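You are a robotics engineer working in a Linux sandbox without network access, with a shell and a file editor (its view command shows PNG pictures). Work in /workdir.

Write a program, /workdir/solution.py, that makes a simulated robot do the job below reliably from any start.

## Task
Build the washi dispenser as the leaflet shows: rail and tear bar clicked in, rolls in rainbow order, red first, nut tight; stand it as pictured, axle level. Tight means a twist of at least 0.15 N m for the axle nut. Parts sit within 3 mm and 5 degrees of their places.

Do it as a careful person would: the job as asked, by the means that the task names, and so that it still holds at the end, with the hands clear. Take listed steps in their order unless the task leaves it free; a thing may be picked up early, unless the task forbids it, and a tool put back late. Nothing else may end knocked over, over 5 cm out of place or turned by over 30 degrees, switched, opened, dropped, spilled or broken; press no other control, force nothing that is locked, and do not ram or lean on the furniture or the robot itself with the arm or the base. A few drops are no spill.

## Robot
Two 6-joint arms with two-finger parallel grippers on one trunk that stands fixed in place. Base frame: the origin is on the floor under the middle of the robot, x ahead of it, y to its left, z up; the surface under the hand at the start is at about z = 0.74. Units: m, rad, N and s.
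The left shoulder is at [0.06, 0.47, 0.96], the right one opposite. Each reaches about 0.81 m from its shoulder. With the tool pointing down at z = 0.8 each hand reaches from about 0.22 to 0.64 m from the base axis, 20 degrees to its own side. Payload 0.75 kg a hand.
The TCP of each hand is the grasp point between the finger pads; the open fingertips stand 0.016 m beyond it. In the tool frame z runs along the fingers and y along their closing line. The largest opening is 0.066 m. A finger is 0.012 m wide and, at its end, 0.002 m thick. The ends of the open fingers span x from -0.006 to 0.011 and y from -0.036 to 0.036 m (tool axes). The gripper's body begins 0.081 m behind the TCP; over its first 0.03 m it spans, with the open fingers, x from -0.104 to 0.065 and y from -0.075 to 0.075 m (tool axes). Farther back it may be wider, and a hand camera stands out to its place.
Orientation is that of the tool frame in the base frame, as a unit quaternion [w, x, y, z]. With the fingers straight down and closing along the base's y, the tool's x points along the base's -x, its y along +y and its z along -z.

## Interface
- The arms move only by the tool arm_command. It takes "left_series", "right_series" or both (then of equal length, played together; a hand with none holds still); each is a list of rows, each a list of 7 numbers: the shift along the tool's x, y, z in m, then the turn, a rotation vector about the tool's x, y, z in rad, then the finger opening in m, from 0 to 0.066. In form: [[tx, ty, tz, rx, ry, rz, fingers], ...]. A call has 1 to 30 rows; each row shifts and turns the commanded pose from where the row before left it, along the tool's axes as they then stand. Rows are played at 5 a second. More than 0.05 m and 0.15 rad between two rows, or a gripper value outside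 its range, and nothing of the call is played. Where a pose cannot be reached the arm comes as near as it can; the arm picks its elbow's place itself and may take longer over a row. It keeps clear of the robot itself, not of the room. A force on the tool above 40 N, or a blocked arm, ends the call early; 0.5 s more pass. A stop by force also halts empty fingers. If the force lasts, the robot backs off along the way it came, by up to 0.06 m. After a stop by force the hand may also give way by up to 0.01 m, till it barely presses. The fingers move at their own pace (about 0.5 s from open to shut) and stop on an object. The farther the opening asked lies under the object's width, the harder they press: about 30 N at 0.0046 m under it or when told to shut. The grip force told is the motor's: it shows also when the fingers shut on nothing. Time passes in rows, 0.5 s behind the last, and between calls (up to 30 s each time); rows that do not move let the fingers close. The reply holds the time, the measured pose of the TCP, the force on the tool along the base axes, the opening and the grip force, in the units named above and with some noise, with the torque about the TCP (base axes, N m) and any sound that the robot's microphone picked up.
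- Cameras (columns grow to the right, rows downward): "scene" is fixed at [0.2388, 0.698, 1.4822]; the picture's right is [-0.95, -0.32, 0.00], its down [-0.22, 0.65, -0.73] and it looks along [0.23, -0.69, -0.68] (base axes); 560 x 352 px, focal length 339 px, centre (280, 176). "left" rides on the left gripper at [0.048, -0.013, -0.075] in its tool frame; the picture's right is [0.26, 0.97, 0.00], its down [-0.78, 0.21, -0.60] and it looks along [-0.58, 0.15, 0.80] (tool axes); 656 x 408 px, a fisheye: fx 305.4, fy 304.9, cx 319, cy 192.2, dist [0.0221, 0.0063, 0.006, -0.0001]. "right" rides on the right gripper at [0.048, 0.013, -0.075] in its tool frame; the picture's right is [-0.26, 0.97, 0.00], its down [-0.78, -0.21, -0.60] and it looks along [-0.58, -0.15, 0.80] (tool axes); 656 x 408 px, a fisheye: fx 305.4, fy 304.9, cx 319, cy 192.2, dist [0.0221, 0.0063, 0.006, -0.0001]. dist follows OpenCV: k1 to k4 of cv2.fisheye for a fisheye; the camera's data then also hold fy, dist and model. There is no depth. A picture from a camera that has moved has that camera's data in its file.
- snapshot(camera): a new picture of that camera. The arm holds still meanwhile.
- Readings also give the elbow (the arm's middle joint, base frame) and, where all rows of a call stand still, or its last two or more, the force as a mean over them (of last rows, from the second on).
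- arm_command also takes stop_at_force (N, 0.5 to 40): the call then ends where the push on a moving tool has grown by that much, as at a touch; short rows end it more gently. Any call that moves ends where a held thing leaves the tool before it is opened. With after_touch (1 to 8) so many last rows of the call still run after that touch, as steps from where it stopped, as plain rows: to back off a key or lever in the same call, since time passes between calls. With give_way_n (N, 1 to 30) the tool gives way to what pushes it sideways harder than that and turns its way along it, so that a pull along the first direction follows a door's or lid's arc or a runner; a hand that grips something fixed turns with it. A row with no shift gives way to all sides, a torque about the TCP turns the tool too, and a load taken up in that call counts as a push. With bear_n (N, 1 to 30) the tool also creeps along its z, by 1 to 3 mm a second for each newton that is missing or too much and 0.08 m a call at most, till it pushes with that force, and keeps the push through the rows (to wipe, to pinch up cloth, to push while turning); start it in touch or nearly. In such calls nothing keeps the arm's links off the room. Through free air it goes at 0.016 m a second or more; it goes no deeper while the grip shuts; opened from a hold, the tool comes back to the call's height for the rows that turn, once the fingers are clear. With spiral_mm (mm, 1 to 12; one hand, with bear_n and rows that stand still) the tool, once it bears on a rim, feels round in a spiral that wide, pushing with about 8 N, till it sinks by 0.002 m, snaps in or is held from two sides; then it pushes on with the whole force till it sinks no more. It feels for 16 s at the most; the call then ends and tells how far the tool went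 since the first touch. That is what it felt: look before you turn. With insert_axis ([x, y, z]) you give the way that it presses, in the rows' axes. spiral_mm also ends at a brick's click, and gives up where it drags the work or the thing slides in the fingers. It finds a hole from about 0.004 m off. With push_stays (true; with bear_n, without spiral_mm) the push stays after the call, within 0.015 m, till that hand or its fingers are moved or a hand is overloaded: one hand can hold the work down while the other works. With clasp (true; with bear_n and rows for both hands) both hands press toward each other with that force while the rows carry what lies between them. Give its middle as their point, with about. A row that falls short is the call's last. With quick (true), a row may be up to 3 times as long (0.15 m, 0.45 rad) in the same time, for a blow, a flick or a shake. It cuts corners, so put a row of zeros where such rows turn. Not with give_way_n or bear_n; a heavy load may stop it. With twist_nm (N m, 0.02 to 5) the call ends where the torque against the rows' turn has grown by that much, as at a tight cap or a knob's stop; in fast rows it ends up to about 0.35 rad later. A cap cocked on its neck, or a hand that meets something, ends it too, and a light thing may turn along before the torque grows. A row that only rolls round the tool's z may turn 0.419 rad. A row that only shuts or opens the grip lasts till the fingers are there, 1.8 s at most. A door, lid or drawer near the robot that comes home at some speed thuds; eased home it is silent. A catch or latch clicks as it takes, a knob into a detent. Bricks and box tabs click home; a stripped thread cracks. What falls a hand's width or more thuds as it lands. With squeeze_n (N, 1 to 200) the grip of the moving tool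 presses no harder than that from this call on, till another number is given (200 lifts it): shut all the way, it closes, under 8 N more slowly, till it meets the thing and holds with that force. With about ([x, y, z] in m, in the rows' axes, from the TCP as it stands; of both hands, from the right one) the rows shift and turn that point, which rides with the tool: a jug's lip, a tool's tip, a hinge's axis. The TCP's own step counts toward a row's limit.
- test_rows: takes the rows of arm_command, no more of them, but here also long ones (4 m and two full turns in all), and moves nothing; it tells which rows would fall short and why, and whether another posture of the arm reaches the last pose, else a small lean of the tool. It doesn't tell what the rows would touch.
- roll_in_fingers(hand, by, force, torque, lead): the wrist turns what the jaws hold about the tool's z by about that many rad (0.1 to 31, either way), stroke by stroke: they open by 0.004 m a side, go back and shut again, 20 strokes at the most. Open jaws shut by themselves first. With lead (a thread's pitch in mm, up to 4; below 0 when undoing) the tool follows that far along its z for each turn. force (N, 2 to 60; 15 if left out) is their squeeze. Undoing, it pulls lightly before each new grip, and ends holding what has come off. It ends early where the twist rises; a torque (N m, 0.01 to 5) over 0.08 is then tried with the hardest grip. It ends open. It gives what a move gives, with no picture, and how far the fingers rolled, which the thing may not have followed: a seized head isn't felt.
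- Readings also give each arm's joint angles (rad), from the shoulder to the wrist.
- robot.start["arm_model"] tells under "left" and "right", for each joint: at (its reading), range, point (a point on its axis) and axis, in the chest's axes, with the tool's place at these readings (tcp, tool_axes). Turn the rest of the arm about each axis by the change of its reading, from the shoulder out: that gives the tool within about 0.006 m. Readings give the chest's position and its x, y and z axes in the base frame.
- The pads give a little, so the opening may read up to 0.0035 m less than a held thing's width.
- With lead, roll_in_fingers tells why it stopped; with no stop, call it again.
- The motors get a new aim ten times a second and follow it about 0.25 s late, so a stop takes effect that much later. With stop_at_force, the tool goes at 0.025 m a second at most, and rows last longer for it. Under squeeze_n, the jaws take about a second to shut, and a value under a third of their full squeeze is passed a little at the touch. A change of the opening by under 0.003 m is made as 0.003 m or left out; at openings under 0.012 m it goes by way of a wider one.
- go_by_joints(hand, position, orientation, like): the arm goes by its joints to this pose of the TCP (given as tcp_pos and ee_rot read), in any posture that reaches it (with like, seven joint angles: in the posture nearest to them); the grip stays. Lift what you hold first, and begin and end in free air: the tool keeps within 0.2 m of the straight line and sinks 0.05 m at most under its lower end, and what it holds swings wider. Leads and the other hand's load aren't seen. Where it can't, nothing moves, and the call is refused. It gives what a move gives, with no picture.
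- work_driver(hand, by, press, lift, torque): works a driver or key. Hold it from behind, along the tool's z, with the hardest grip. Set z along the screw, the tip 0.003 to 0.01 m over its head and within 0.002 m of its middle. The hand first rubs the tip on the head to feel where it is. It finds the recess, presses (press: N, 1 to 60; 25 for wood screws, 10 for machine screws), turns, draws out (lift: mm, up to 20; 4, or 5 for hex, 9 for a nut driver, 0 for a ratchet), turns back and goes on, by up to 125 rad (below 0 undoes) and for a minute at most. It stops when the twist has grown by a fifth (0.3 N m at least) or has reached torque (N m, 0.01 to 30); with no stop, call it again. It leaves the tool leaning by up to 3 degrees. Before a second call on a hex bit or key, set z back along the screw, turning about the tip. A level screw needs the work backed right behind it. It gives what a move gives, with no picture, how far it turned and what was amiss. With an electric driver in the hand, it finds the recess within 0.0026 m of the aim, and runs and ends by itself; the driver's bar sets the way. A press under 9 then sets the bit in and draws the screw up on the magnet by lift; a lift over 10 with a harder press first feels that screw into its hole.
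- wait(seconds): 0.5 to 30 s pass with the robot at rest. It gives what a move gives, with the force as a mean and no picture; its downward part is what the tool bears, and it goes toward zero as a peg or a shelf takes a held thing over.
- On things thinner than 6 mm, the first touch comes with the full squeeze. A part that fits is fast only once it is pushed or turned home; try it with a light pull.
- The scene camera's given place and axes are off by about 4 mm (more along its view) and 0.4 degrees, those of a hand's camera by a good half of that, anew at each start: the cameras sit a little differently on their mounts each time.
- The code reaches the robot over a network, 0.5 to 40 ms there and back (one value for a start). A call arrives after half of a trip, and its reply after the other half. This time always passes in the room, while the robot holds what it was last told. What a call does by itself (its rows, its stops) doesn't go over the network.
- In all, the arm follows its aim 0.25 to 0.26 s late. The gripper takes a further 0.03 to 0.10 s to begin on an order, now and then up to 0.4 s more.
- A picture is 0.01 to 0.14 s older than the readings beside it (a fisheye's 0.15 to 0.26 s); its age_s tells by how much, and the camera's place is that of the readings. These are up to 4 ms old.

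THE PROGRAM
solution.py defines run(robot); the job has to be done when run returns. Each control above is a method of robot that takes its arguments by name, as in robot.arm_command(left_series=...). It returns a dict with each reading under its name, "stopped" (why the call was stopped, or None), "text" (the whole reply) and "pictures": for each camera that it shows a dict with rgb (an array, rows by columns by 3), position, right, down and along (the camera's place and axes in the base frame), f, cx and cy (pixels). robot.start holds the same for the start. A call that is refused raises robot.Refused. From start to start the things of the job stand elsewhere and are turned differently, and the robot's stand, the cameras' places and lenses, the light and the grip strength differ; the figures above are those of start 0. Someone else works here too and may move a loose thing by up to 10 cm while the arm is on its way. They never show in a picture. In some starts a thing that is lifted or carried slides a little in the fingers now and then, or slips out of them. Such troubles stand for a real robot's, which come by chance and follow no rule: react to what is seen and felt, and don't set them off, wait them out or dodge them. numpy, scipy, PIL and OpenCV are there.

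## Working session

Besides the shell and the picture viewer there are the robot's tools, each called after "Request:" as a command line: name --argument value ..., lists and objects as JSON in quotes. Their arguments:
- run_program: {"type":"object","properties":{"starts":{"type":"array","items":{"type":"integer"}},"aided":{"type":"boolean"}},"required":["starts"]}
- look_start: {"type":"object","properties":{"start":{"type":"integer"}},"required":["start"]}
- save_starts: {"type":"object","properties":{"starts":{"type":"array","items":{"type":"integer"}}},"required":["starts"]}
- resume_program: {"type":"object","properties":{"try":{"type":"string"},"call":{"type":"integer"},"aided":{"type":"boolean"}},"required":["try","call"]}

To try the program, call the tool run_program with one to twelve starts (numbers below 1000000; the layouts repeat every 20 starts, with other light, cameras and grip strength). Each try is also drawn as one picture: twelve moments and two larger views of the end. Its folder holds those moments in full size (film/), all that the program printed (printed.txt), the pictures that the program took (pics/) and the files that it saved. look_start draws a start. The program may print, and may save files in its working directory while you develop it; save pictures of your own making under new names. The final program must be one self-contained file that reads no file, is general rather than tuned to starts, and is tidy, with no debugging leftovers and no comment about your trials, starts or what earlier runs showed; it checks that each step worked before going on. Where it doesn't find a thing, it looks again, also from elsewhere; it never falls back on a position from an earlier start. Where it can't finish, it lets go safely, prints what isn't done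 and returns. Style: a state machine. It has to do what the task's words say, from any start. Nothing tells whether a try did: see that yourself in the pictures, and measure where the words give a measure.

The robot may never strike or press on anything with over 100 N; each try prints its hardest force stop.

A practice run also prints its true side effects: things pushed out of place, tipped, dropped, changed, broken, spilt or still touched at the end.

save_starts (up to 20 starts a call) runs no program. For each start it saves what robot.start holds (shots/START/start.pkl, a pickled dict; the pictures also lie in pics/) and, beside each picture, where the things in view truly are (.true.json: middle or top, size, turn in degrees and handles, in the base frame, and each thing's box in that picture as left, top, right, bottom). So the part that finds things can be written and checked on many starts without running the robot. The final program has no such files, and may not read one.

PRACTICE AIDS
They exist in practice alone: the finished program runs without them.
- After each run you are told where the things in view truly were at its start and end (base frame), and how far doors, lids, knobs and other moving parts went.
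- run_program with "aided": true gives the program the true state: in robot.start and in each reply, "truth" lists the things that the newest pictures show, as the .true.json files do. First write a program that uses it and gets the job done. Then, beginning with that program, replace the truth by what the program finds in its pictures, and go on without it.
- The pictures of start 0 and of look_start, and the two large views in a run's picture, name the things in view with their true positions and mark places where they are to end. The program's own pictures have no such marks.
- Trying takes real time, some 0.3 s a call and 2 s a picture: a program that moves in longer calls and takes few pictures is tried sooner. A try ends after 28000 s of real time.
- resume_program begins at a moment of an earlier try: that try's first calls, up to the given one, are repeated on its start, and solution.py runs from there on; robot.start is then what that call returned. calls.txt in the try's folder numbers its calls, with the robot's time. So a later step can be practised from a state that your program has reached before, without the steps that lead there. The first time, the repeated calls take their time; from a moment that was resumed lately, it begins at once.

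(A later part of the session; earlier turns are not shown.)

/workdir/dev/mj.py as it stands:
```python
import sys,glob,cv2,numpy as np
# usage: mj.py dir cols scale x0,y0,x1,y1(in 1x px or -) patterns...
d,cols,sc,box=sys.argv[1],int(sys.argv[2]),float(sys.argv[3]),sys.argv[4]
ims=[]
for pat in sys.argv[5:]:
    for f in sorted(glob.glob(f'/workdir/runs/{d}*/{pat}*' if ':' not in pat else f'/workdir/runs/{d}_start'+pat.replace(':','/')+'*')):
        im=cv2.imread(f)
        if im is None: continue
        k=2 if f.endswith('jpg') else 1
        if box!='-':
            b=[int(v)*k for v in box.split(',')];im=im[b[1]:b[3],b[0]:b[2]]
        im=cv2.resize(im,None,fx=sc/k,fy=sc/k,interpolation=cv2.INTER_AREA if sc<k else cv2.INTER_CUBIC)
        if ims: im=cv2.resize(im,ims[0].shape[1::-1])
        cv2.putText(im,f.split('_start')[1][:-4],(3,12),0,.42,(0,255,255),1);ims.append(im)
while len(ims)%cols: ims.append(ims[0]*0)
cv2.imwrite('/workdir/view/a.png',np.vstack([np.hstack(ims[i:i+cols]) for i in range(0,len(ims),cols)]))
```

View /workdir/view/a.png

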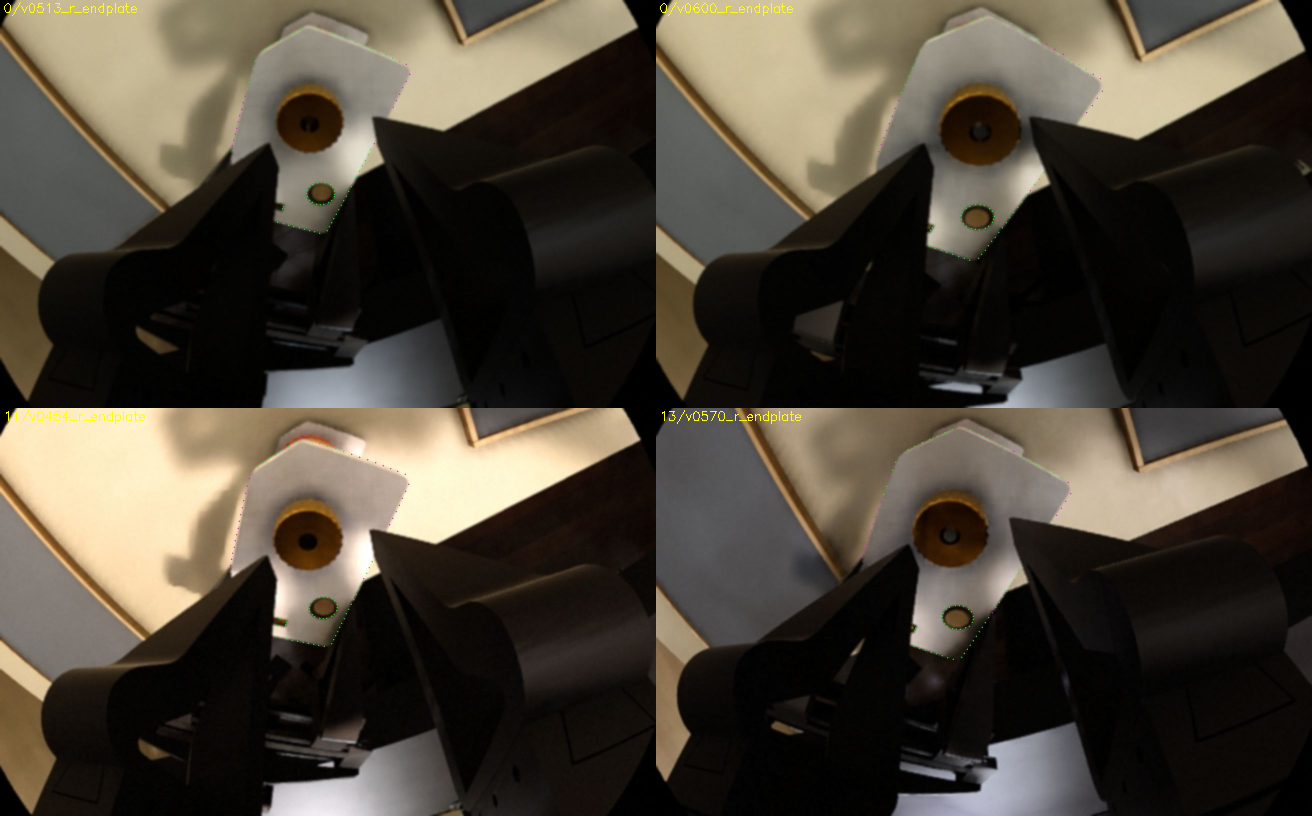

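```bash
cd /workdir; grep final runs/034_start11/log.txt runs/034_start8/log.txt| grep -E "rail|bar|plate|nut|axle"; awk '/#466/{f=1} f{print; n++} n>16{exit}' runs/034_start11/log.txt | cut -c1-200;  awk '/STATE.*LAY_DOWN/{f=1} f{print; n++} n>12{exit}' runs/034_start11/log.txt | cut -c1-200; grep -h "dispenser" runs/034_start{0,2,3,5,13,16}/log.txt | grep see | cut -c1-100
```

```text
runs/034_start11/log.txt:  final axle [0.503, -0.017] yaw -90.0 tilt 0 z [0.74, 0.861]
runs/034_start11/log.txt:  final foot rail [0.487, 0.006] yaw -144.0 tilt 0 z [0.742, 0.85]
runs/034_start11/log.txt:  final tear bar [0.509, 0.019] yaw -90.0 tilt 0 z [0.742, 0.85]
runs/034_start11/log.txt:  final end plate [0.503, -0.017] yaw -89.0 tilt 0 z [0.841, 0.85]
runs/034_start11/log.txt:  final nut [0.506, -0.033] yaw 43.0 tilt 0 z [0.85, 0.861]
runs/034_start8/log.txt:  final axle [0.381, -0.072] yaw -87.0 tilt 0 z [0.74, 0.861]
runs/034_start8/log.txt:  final foot rail [0.364, -0.051] yaw -144.0 tilt 0 z [0.742, 0.85]
runs/034_start8/log.txt:  final tear bar [0.385, -0.036] yaw -86.0 tilt 0 z [0.742, 0.85]
runs/034_start8/log.txt:  final end plate [0.382, -0.072] yaw -86.0 tilt 1 z [0.842, 0.852]
runs/034_start8/log.txt:  final nut [0.385, -0.088] yaw 53.0 tilt 0 z [0.856, 0.867]
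   TRUTH moved #466 axle [0.395, -0.019, 0.8] -50.0 -> [0.403, -0.023] yaw -55.0 tilt 0 z [0.74, 0.861]
   #466 TEXT ['heard: pop']
  turn 467 (0.17, 220) False by 216 34.2 [0.03, -0.07, 0.09] [-0.4, -1.8, -2.8] [0.414, -0.034] yaw 142.0 tilt 0 z [0.855, 0.866]
  see 470 r end plate False 92/0.67/6.4 g0 a [  0.7   1.1 105.9][ 0.5 -0.5 -0. ] [0.403, -0.024] yaw -55.0 tilt 1 z [0.845, 0.855]
  see 470 r nut True 44/0.58/5.0 g0 a [ -0.5   0.1 114. ][-0.1 -0.5  0. ] [0.415, -0.034] yaw 148.0 tilt 0 z [0.855, 0.866]
  settle 472 r [-6.6  2.4  3. ] -> [0.8 0.2 0.2] 2
  shut 473 r 22.2 33.0
  turn 475 (0.17, 220) False by 215 34.2 [-0.04, 0.05, 0.08] [7.6, 7.9, -0.9] [0.416, -0.033] yaw -68.0 tilt 0 z [0.854, 0.865]
  see 478 r end plate True 91/0.69/3.5 g0 a [  0.7   1.1 106.7][-0.1  1.  -0.1] [0.404, -0.023] yaw -55.0 tilt 2 z [0.843, 0.856]
  see 478 r nut True 43/0.77/2.7 g1 a [ -0.6   1.1 114.2][-0.7 -1.6  0. ] [0.416, -0.033] yaw -68.0 tilt 0 z [0.854, 0.865]
  settle 480 r [-1.6  0.8  1.9] -> [0.7 0.5 0.8] 2
  shut 481 r 22.4 32.9
  turn 483 (0.17, 220) False by 215 34.4 [0.04, -0.05, 0.09] [3.5, 5.3, -1.2] [0.416, -0.033] yaw 80.0 tilt 0 z [0.854, 0.865]
  see 486 r end plate True 89/0.71/1.4 g0 a [  0.6   1.  106.5][-0.4  1.9 -0.1] [0.404, -0.023] yaw -55.0 tilt 4 z [0.841, 0.857]
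  see 486 r nut True 43/0.72/0.9 g0 a [ -0.4   1.1 114.2][-0.7 -1.6  0. ] [0.416, -0.034] yaw 80.0 tilt 0 z [0.854, 0.865]
  settle 487 r [-0.4  0.   0.9] -> [0.4 0.3 0.3] 1
  shut 488 r 22.6 33.4
STATE #587 LAY_DOWN [] clock 912 real 1607 cpu 44
  settle 590 r [ 0.7 -0.6 10.7] -> [0.9 0.4 1.3] 1
  see 591 r dispenser False 108/0.43/2.0 g0  [503.7 -34.2 740.1][  0.   -0.  -90.3] None
SETBACK #591 the dispenser has moved [] @ on_lay_down
STATE #591 RECOVER [] clock 919 real 1615 cpu 44
STATE #598 INSPECT [] clock 930 real 1624 cpu 44
  see 600 l dispenser True 192/0.92/0.8 g0  [503.5 -34.  740.1][  0.   -0.  -90.4] None
  see 601 r dispenser True 130/0.92/2.0 g0  [503.  -34.2 740.1][  0.   -0.  -90.2] None
SETBACK #601 the axle is not level [] @ on_inspect
STATE #601 RECOVER [] clock 934 real 1630 cpu 45
STATE #606 MAKE_ROOM [] clock 941 real 1636 cpu 45
STATE #606 LAY_DOWN [] clock 941 real 1636 cpu 45
  settle 610 r [-6.9  2.6 -1.4] -> [ 0.6  0.  -1.8] 2
  see 628 r dispenser True 96/0.69/1.4 g0  [418.7 -38.6 740.5][  0.3   0.1 -62.3] None
  see 634 r dispenser True 110/0.68/1.0 g0  [418.4 -38.2 740.4][  0.4   0.1 -62.3] None
  see 637 r dispenser True 126/0.77/3.3 g0  [418.6 -37.1 740.2][  0.7   0.2 -61.9] None
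  see 641 r dispenser True 125/0.61/1.1 g0 r [73.7 -3.5 85.9][171.1  -0.8 -55.5] 
  see 649 l dispenser True 192/0.88/1.8 g0  [519.3 -35.8 740. ][ -0.    0.  -92.9] None
  see 650 r dispenser True 91/0.81/2.6 g0  [519.  -36.  740.1][  0.    0.  -91.5] None
  see 657 r dispenser True 105/0.46/1.6 g0  [518.7 -36.3 740.1][  0.    0.  -91.4] None
  see 668 l dispenser True 197/0.57/1.3 g0  [487.8 -34.7 770.7][ 69.1 -70.  -70.7] None
  see 669 r dispenser True 139/0.85/4.5 g0  [488.  -33.7 772.1][ 69.6 -69.6 -70.9] None
  see 678 r dispenser True 109/0.81/1.2 g0  [373.3 -64.6 739.7][  0.2  -0.3 -75.5] None
  see 682 r dispenser True 113/0.76/0.7 g0  [373.5 -64.6 739.7][  0.3  -0.4 -75.5] None
  see 686 r dispenser True 128/0.65/0.9 g0  [373.8 -64.5 739.6][  0.4  -0.4 -75.5] None
  see 690 r dispenser True 128/0.70/0.3 g0 r [ 46.   -4.3 105.1][-178.     0.3   24.8] 
  see 698 l dispenser True 191/0.85/1.4 g0  [456.1 -35.6 740. ][ -0.    0.  -92.4] None
  see 699 r dispenser True 109/0.81/2.9 g0  [455.6 -34.7 740. ][  0.   -0.  -90.6] None
  see 703 r dispenser True 108/0.57/2.3 g0  [454.8 -34.6 740. ][  0.   -0.  -90.5] None
  see 716 l dispenser True 193/0.60/1.5 g0  [423.9 -33.7 771.2][ 70.4 -68.8 -71. ] None
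  see 717 r dispenser True 140/0.87/2.9 g0  [424.1 -34.7 770. ][ 70.5 -68.7 -71. ] None
  see 603 r dispenser True 110/0.96/1.0 g0  [338.4   5.3 740.1][  0.1  -0.2 -50.6] None
  see 607 r dispenser True 113/0.93/0.5 g0  [338.3   5.4 740.2][  0.2  -0.2 -50.6] None
  see 612 r dispenser True 130/0.71/2.2 g0  [338.2   5.2 739.9][  0.1  -0.2 -50.6] None
  see 617 r dispenser True 130/0.70/0.3 g0 r [ 46.8  -3.6 103.7][178.2   0.3 -25.1] 
  see 625 l dispenser True 192/0.81/1.2 g0  [438.6 -14.2 740. ][ -0.   -0.  -91.3] None
  see 626 r dispenser True 108/0.89/1.8 g0  [437.7 -14.1 740.1][  0.   -0.  -90.6] None
  see 630 r dispenser True 115/0.66/1.2 g0  [437.4 -14.2 740.1][  0.   -0.  -90.6] None
  see 639 l dispenser True 194/0.64/0.9 g0  [406.3 -15.4 770.8][ 69.3 -69.6 -70. ] None
  see 640 r dispenser True 139/0.95/1.9 g0  [406.4 -15.4 770.6][ 69.6 -69.3 -70.3] None
  see 643 r dispenser True 105/0.83/1.6 g0  [411.9 -72.7 740. ][  0.4  -0.  -66.5] None
  see 647 r dispenser True 111/0.85/1.2 g0  [411.7 -72.3 739.9][  0.5   0.  -66.4] None
  see 650 r dispenser True 130/0.70/1.5 g0  [411.7 -72.2 739.9][  0.5   0.  -66.3] None
  see 654 r dispenser True 130/0.59/1.2 g0 r [56.3 -3.8 97.2][-176.1    0.5   37. ] 
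  see 662 l dispenser True 191/0.88/1.8 g0  [506.9 -69.2 740. ][ -0.   -0.  -91.2] None
  see 663 r dispenser True 94/0.86/2.4 g0  [507.4 -70.3 740. ][  0.   -0.  -90.5] None
  see 671 r dispenser True 107/0.59/2.1 g0  [506.9 -70.3 740. ][  0.   -0.  -90.2] None
  see 680 l dispenser True 201/0.49/1.5 g0  [475.9 -71.4 772. ][ 70.2 -68.8 -70.4] None
  see 681 r dispenser True 152/0.81/4.1 g0  [476.1 -73.1 772.3][ 70.4 -68.6 -70.4] None
  see 650 r dispenser True 105/0.94/1.3 g0  [363.3 -53.8 739.8][  0.2  -0.4 -73. ] None
  see 654 r dispenser True 110/0.94/0.8 g0  [363.4 -54.  739.8][  0.2  -0.4 -73. ] None
  see 657 r dispenser True 128/0.64/1.7 g0  [363.  -53.9 739.7][  0.2  -0.3 -72.9] None
  see 661 r dispenser True 127/0.64/0.7 g0 r [ 52.9  -3.2 100.3][177.   -0.1 -31.1] 
  see 669 l dispenser True 191/0.74/0.9 g0  [463.5 -35.6 740. ][  0.    0.  -91.5] None
  see 670 r dispenser True 100/0.86/2.3 g0  [463.1 -35.1 740. ][  0.   -0.  -90.5] None
  see 674 r dispenser True 102/0.50/2.0 g0  [462.6 -35.2 739.9][  0.   -0.  -90.5] None
  see 684 l dispenser True 202/0.65/1.1 g0  [431.7 -33.7 771.7][ 69.6 -69.3 -70.1] None
  see 685 r dispenser True 140/0.94/1.7 g0  [431.7 -34.5 771.2][ 69.8 -69.1 -70.3] None
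  see 618 r dispenser True 110/0.93/1.7 g0  [339.3 -26.2 740.4][ -0.3  -0.1 -55.2] None
  see 621 r dispenser True 115/0.92/0.9 g0  [339.3 -26.4 740.5][ -0.5  -0.  -55.2] None
  see 624 r dispenser True 126/0.62/0.3 g0  [339.3 -26.4 740.5][ -0.5  -0.  -55.2] None
  see 628 r dispenser True 126/0.68/0.2 g0 r [ 40.5  -3.9 106.5][-178.9   -0.2   18.6] 
  see 636 l dispenser True 192/0.78/0.7 g0  [440.4 -30.2 740. ][  0.    0.  -90.1] None
  see 637 r dispenser True 109/0.92/1.5 g0  [439.7 -30.3 740.1][ -0.    0.  -90.1] None
  see 643 r dispenser True 113/0.60/2.2 g0  [439.1 -30.1 740.1][ -0.   0. -90.] None
  see 654 l dispenser True 204/0.62/1.9 g0  [408.2 -28.2 771.1][ 68.8 -69.6 -68.8] None
  see 655 r dispenser True 138/0.88/1.6 g0  [408.2 -27.4 771.8][ 69.1 -69.4 -69.2] None
```

```bash
cd /workdir; for s in 3 5 0 11 ; do echo == $s; awk '/STATE.*FIT ..nut/{f=1} /STATE.*TIGHTEN/{exit} f{print}' runs/034_start$s/log.txt | grep -v "see.* l axle" | tail -n +6| cut -c1-170; done; grep -h -A30 "FIT ..nut" runs/034_start{2,8,13,16}/log.txt | grep sink
```

```text
== 3
  see 438 l nut True 37/0.61/2.2 g0 r [ 4.9 -0.7 16.9][ -15.2 -175.1    1.1] 
  see 438 r nut True 55/0.51/0.7 g0 r [ 4.8 -0.8 17.3][ -15.3 -175.2    1. ] 
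  settle 442 r [-0.1 -4.5  0.7] -> [ 0.5 -0.   1.3] 3
  see 444 r axle True 40/0.91/0.7 g0  [330.5  -4.6 739.9][  0.   -0.1 -51.7] [0.318, 0.003] yaw -52.0 tilt 0 z [0.74, 0.861]
  see 444 l nut True 35/0.59/1.5 g0 r [ 5.1 -0.7 16.8][ -15.2 -175.6    1.9] 
  see 444 r nut True 55/0.58/0.8 g0 r [ 4.9 -0.7 17.1][ -15.2 -176.5    2.1] 
  sink 447 r [-0.3 -0.4 -2.5] 3 [-1.7, -2.6, 5.5]
   TRUTH moved #449 axle [0.317, 0.003, 0.802] -51.0 -> [0.317, 0.003] yaw -51.0 tilt 1 z [0.746, 0.868]
   TRUTH moved #451 axle [0.318, 0.003, 0.804] -51.0 -> [0.317, 0.003] yaw -51.0 tilt 1 z [0.747, 0.869]
   TRUTH moved #455 axle [0.317, 0.001, 0.805] -51.0 -> [0.32, 0.005] yaw -51.0 tilt 1 z [0.748, 0.87]
  settle 455 r [-1.3 -0.5  0.1] -> [0.8 0.4 1.6] 6
  see 457 r axle True 29/0.85/4.1 g0  [331.7  -3.3 739.9][  0.   -0.1 -50.8] [0.32, 0.005] yaw -51.0 tilt 1 z [0.748, 0.87]
  see 457 l nut True 38/0.52/0.6 g0 r [ 4.9 -0.7 17.2][ -15.2 -176.2    2. ] 
  see 457 r nut True 55/0.78/2.0 g0 r [ 5.2 -0.8 18.1][ -15.3 -176.4    1.7] 
   TRUTH moved #458 axle [0.32, 0.005, 0.809] -51.0 -> [0.321, 0.008] yaw -50.0 tilt 1 z [0.743, 0.866]
   TRUTH moved #459 axle [0.321, 0.008, 0.805] -50.0 -> [0.319, 0.005] yaw -50.0 tilt 1 z [0.74, 0.862]
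  sink 460 r [-0.1  0.4 -4. ] 3 [-0.4, -2.2, 3.5]
STATE #464 CHECK ['nut'] clock 599 real 880 cpu 30
  see 468 r axle True 65/0.94/1.6 g0  [330.9  -2.8 739.9][  0.   -0.1 -50.5] [0.319, 0.005] yaw -51.0 tilt 0 z [0.74, 0.861]
  see 468 l nut True 58/0.56/0.7 g0 a [ -0.    0.  116.4][-0.   0.2 -0. ] [0.331, -0.005] yaw 166.0 tilt 0 z [0.856, 0.867]
  see 468 r nut True 58/0.90/0.8 g0 a [  0.    0.2 116.3][-0.3  0.1 -0. ] [0.331, -0.005] yaw 166.0 tilt 0 z [0.856, 0.867]
== 5
  see 486 l nut True 28/0.75/0.6 g0 r [ 5.4 -0.7 17.5][ -14.6 -178.5    2. ] 
  see 486 r nut True 55/0.53/1.0 g0 r [ 5.4 -0.7 17.7][ -14.7 -177.     3.1] 
  settle 489 r [ 2.2 -2.7  6.6] -> [-0.4 -0.4 -1.5] 2
  see 491 r axle True 27/0.87/0.5 g0  [401.6 -66.9 739.8][  0.   -0.  -56.2] [0.392, -0.059] yaw -57.0 tilt 0 z [0.74, 0.861]
  see 491 l nut True 28/0.72/0.5 g0 r [ 5.5 -0.7 17.6][ -14.7 -177.1    2.9] 
  see 491 r nut True 55/0.66/0.8 g0 r [ 5.4 -0.6 17.8][ -15.  -176.8    1.8] 
  sink 494 r [-0.7  0.8  0.8] 3 [-3.0, -4.1, 4.6]
  settle 497 r [0.4 1.7 5.1] -> [ 0.8  0.7 -0.2] 1
  see 499 r axle True 25/0.86/0.2 g0  [401.5 -66.9 739.8][  0.   -0.  -56.3] [0.392, -0.059] yaw -57.0 tilt 0 z [0.74, 0.861]
  see 499 l nut True 28/0.66/0.8 g0 r [ 5.5 -0.6 17.6][ -15.  -177.     1.8] 
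  see 499 r nut True 55/0.61/0.7 g0 r [ 5.4 -0.7 17.8][ -15.  -177.     2.3] 
  sink 502 r [ 1.2 -0.2  0.7] 3 [-0.7, -1.3, 5.6]
  settle 506 r [1.1 1.1 4.2] -> [0.9 0.2 0.4] 2
  see 508 r axle True 25/0.86/0.5 g0  [401.4 -66.9 739.8][  0.   -0.  -56.2] [0.392, -0.059] yaw -57.0 tilt 0 z [0.74, 0.861]
  see 508 l nut True 28/0.69/1.1 g0 r [ 5.6 -0.6 17.6][ -15. -177.    2.] 
  see 508 r nut True 55/0.51/0.7 g0 r [ 5.4 -0.6 17.8][ -15.  -177.1    2.3] 
  sink 511 r [-0.5 -1.  -3.9] 3 [-3.3, -5.4, 6.7]
STATE #515 CHECK ['nut'] clock 692 real 944 cpu 39
  see 519 r axle True 64/0.94/0.5 g0  [401.5 -67.1 739.8][  0.   -0.  -55.7] [0.392, -0.059] yaw -56.0 tilt 0 z [0.74, 0.861]
  see 519 l nut True 58/0.76/1.0 g0 a [ -0.1   0.2 116.1][ 0.1  0.1 -0. ] [0.403, -0.07] yaw 100.0 tilt 0 z [0.856, 0.867]
  see 519 r nut True 58/0.84/0.9 g0 a [ -0.2   0.2 116. ][-0.4 -0.2 -0. ] [0.403, -0.07] yaw 100.0 tilt 0 z [0.856, 0.867]
== 0
  see 474 l nut True 33/0.68/0.7 g0 r [ 4.6 -0.7 18.6][  30.6 -173.6   -0.4] 
  see 474 r nut True 56/0.53/0.9 g0 r [ 4.5 -0.7 19. ][  30.4 -173.3   -1. ] 
  settle 477 r [ 3.2 -0.7  5.4] -> [ 0.9 -1.   0.1] 2
  see 479 r axle True 26/0.87/0.5 g0  [408.2 -30.2 740.3][  0.1  -0.1 -53.8] [0.396, -0.02] yaw -54.0 tilt 0 z [0.74, 0.861]
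  see 479 l nut True 33/0.81/0.7 g0 r [ 4.5 -0.7 18.8][  30.4 -173.5   -0.4] 
  see 479 r nut True 56/0.67/0.8 g0 r [ 4.3 -0.7 19.2][  30.4 -173.6   -0.3] 
  sink 482 r [ 2.  -1.   0.3] 3 [-1.0, -2.9, 5.0]
  settle 487 r [2.4 0.5 5.9] -> [-0.2  1.2  0.5] 3
  see 489 r axle True 25/0.86/0.7 g0  [408.  -30.1 740.3][  0.1  -0.1 -53.8] [0.396, -0.02] yaw -54.0 tilt 0 z [0.74, 0.861]
  see 489 l nut True 33/0.70/1.1 g0 r [ 4.4 -0.7 18.9][  30.4 -173.9   -0.3] 
  see 489 r nut True 56/0.68/0.7 g0 r [ 4.3 -0.7 19.2][  30.3 -173.8   -0.3] 
  sink 493 r [-0.5 -1.5 -4.9] 4 [-3.6, -6.6, 4.7]
STATE #497 CHECK ['nut'] clock 649 real 864 cpu 38
  see 501 r axle True 66/0.93/1.3 g0  [408.  -30.6 740.3][  0.1  -0.1 -53.4] [0.395, -0.02] yaw -53.0 tilt 0 z [0.74, 0.861]
  see 501 l nut True 58/0.79/0.7 g0 a [ -0.    0.1 116.4][0. 0. 0.] [0.407, -0.031] yaw -69.0 tilt 0 z [0.856, 0.867]
  see 501 r nut True 58/0.92/0.8 g0 a [ -0.1   0.1 116.2][-0.2 -0.  -0. ] [0.407, -0.031] yaw -69.0 tilt 0 z [0.856, 0.867]
== 11
  see 425 l nut True 33/0.59/1.1 g0 r [ 4.6 -0.7 17.1][  30.8 -175.1    1.2] 
  see 425 r nut True 58/0.58/1.2 g0 r [ 4.3 -0.8 17.6][  30.6 -174.8    0.6] 
  settle 428 r [ 0.7 -0.2  4.7] -> [1.1 0.3 1.3] 2
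  see 430 r axle True 27/0.87/0.3 g0  [404.3 -30.5 739.2][  0.   -0.2 -50.8] [0.394, -0.02] yaw -50.0 tilt 0 z [0.74, 0.861]
  see 430 l nut True 33/0.62/1.7 g0 r [ 4.6 -0.7 17.2][  30.7 -175.     1. ] 
  see 430 r nut True 58/0.66/0.9 g0 r [ 4.3 -0.8 17.6][  30.6 -174.9    0.8] 
  sink 433 r [ 0.6 -0.5 -5.2] 3 [0.2, -0.8, 5.1]
STATE #437 CHECK ['nut'] clock 576 real 792 cpu 36
  see 441 r axle True 69/0.95/0.6 g0  [404.2 -30.6 739.2][  0.   -0.2 -50.9] [0.394, -0.019] yaw -50.0 tilt 0 z [0.74, 0.861]
  see 441 l nut True 58/0.65/1.5 g0 a [ -0.1   0.2 115.7][-0. -0. -0.] [0.407, -0.03] yaw -145.0 tilt 0 z [0.856, 0.867]
  see 441 r nut True 58/0.87/1.1 g0 a [ -0.3   0.4 115.7][-0.5 -0.4  0. ] [0.407, -0.03] yaw -145.0 tilt 0 z [0.856, 0.867]
  sink 510 r [-0.4 -0.3 -4.8] 4 [0.3, 0.5, 7.7]
  sink 471 r [ 0.5  0.9 -4.6] 3 [0.9, 1.0, 8.5]
  sink 459 r [-1.3 -0.3 -4.2] 3 [-1.7, -3.7, 5.2]
  sink 487 r [-0.1 -0.4 -4.5] 3 [0.5, -0.8, 6.2]
```

```bash
cd /workdir; python3 dev/mj.py 034 2 1 - 11:v0591_r 0:v0657_r 5:v0680_l 5:v0681_r
```

```text
(no output)
```

View /workdir/view/a.png

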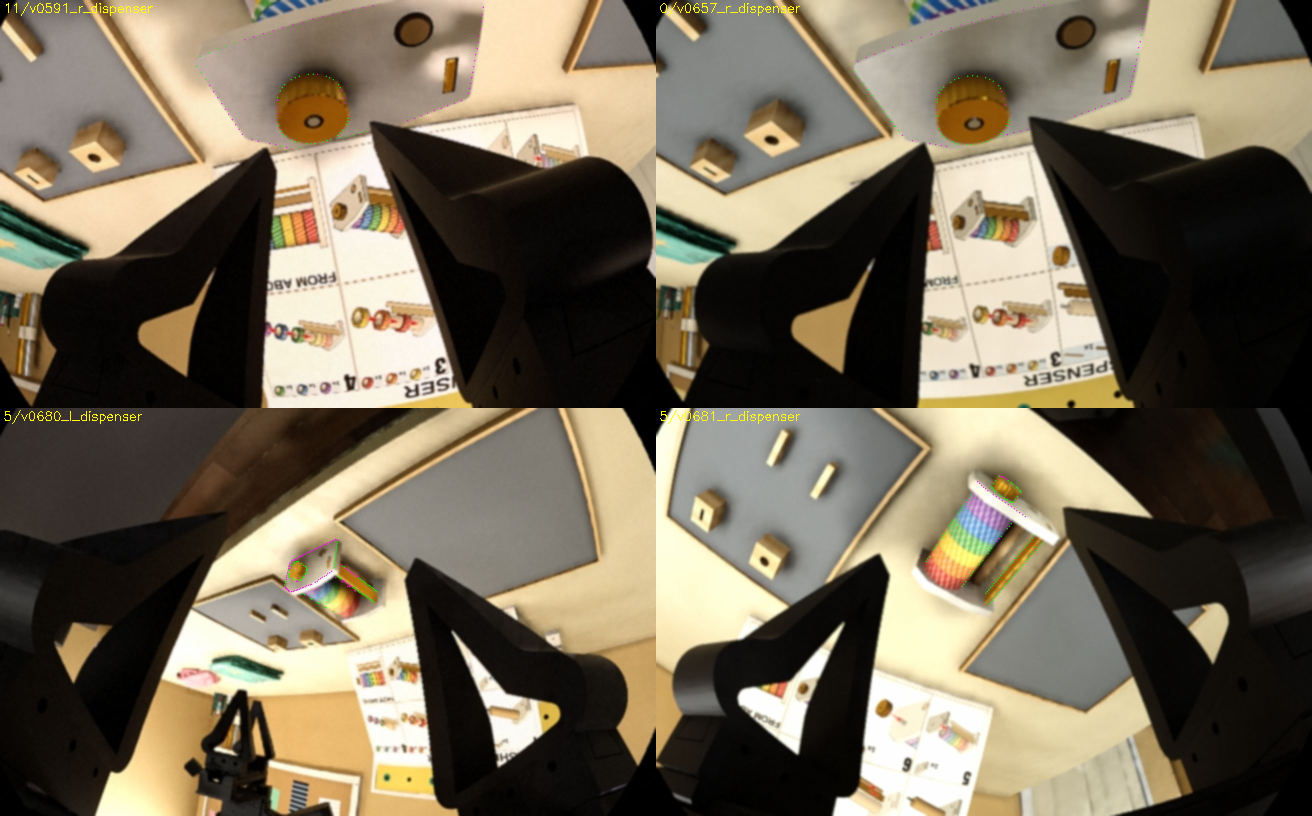

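```bash
cd /workdir; awk '$1>=232 && $1<=250' runs/034_start2/motion.txt | cut -c1-170; awk '/STATE.*FIT ..foot/{f=1} /STATE.*FETCH ..red/{exit} f{print}' runs/034_start0/log.txt | grep -E "sink|settle|TEXT|STATE" | cut -c1-150; cat runs/034_start*/log.txt | grep "  settle" | awk '{print $NF}' | sort -n | uniq -c
```

```text
232 l 0.5 q [-1.05, 0.81, 0.83, 0.04, 1.44, -0.34] err [ -3  13   4  20   1 -11] bias [  2  -1   0  14  -1 -12] miss [ 1.2  3.  -8.7]
235 l 0.0 q [-1.05, 0.83, 0.87, 0.04, 1.38, -0.34] err [-4 -6 19 13 -7 -9] bias [ 3 -8 -2  4 -2 -7] miss [-0.8  2.9 -2.5]
238 l 0.0 q [-1.05, 0.84, 0.89, 0.04, 1.35, -0.34] err [ -3   6  -4   9   6 -11] bias [ 3 -8 -2  4 -2 -7] miss [-0.1  0.9 -2.5]
239 l 0.8 q [-1.05, 0.85, 0.9, 0.04, 1.33, -0.34] err [ -1   3   1  14  -2 -11] bias [ 3 -8 -2  4 -2 -7] miss [ 1.8  1.2 -2.2]
240 l 0.5 q [-1.05, 0.85, 0.9, 0.04, 1.33, -0.34] err [ 4 10 -5  1  6  4] bias [  4 -10  -3  -7   0   2] miss [ 1.9  2.2 -4.1]
241 l 0.5 q [-1.05, 0.85, 0.9, 0.04, 1.33, -0.34] err [  3  10 -14   0  13   3] bias [  2 -15  -1  -8  -3   0] miss [ 1.3  1.1 -1.7]
242 l 0.5 q [-1.05, 0.84, 0.9, 0.04, 1.33, -0.34] err [ 5 -9  4 -2 -5  3] bias [  1 -20   6  -8 -10  -2] miss [2.4 0.2 4.1]
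243 l 0.5 q [-1.05, 0.84, 0.91, 0.04, 1.33, -0.34] err [-4  0  6  2  2 -4] bias [ -1 -16   4  -7  -7  -4] miss [-2.6  1.  -1.8]
244 l 0.5 q [-1.05, 0.84, 0.91, 0.04, 1.33, -0.34] err [-3 -3 19  2 -8 -3] bias [  0 -15   1  -8  -8  -2] miss [-2.6  2.  -4.1]
245 l 0.5 q [-1.05, 0.84, 0.91, 0.04, 1.33, -0.34] err [ 0 -3 -7  1 -3  1] bias [  2 -14  -8  -8  -4   0] miss [ 1.8 -2.3  4. ]
246 l 0.5 q [-1.05, 0.84, 0.91, 0.04, 1.33, -0.34] err [-2  6 -1  3  2  0] bias [  2 -12  -5  -9  -3  -1] miss [-0.7  0.4 -3.3]
250 l 0.5 q [-0.44, 0.41, 1.95, -0.02, 0.71, 0.14] err [ 7 -3 -1 -7 -1  5] bias [ 3 -8 -2  4 -2 -7] miss [1.9 1.5 1.6]
STATE #69 FIT ['foot rail'] clock 113 real 145 cpu 7
  settle 79 r [ 1.3 -0.5  3.8] -> [0.  0.4 0.4] 3
  sink 84 r [-2.2 -0.9 -0.4] 3 [-2.6, -3.8, 6.6]
  settle 87 r [ 0.4 -0.4  4.7] -> [-0.  -0.5  1.1] 1
  sink 92 r [ 0.2  0.2 -0.8] 3 [0.6, -1.6, 5.6]
  settle 95 r [0.4 0.6 4.2] -> [0.2 0.3 0.5] 1
  sink 100 r [-1.4  1.8  0.3] 3 [3.0, 4.3, 9.6]
  settle 104 r [-0.8  1.9  4.4] -> [-0.4 -1.3 -0.4] 2
  sink 109 r [-0.1 -0.8 -1.2] 3 [-1.2, -3.8, 6.4]
  settle 114 r [0.5 0.2 3. ] -> [ 0.4  0.4 -0. ] 3
  sink 120 r [-2.1  0.2 -6.9] 4 [-3.5, -5.7, 6.6]
   #123 TEXT ['heard: snap']
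STATE #128 CHECK ['foot rail'] clock 180 real 237 cpu 10
STATE #133 PLACE_BASE ['tear bar'] clock 185 real 243 cpu 11
STATE #133 FETCH ['tear bar'] clock 185 real 243 cpu 11
  settle 139 r [-1.9  0.8 10. ] -> [ 0.1 -0.1  0.4] 3
  settle 144 r [-0.6  1.6  5.8] -> [0.2 0.7 1.4] 3
  settle 149 r [0.5 0.6 1.8] -> [-0.8 -0.8  0.6] 4
STATE #151 FIT ['tear bar'] clock 213 real 272 cpu 11
  settle 160 r [ 2.3 -1.3  1.3] -> [ 0.8 -0.7 -0.3] 2
  sink 165 r [ 1.2 -1.3  0.5] 3 [-0.1, -3.6, 6.0]
  settle 168 r [ 1.  -0.8  4.3] -> [1.1 0.1 0.3] 1
  sink 173 r [-1.4 -0.3 -0.4] 3 [-2.7, -6.4, 4.5]
  settle 176 r [-0.5  1.2  6.5] -> [-0.6  0.1  0.3] 1
  sink 181 r [-0.5  0.8 -0.3] 3 [0.5, -1.1, 6.0]
  settle 184 r [-0.7  1.   3.6] -> [0.5 0.3 0.3] 1
  sink 190 r [-2.3 -0.1 -5.9] 4 [-2.5, -1.5, 7.0]
   #193 TEXT ['heard: snap']
STATE #198 CHECK ['tear bar'] clock 266 real 353 cpu 14
STATE #202 PLACE_BASE ['red'] clock 269 real 359 cpu 15
    135 1
    155 2
    106 3
     37 4
     13 5
      6 6
      2 7
      1 8
```

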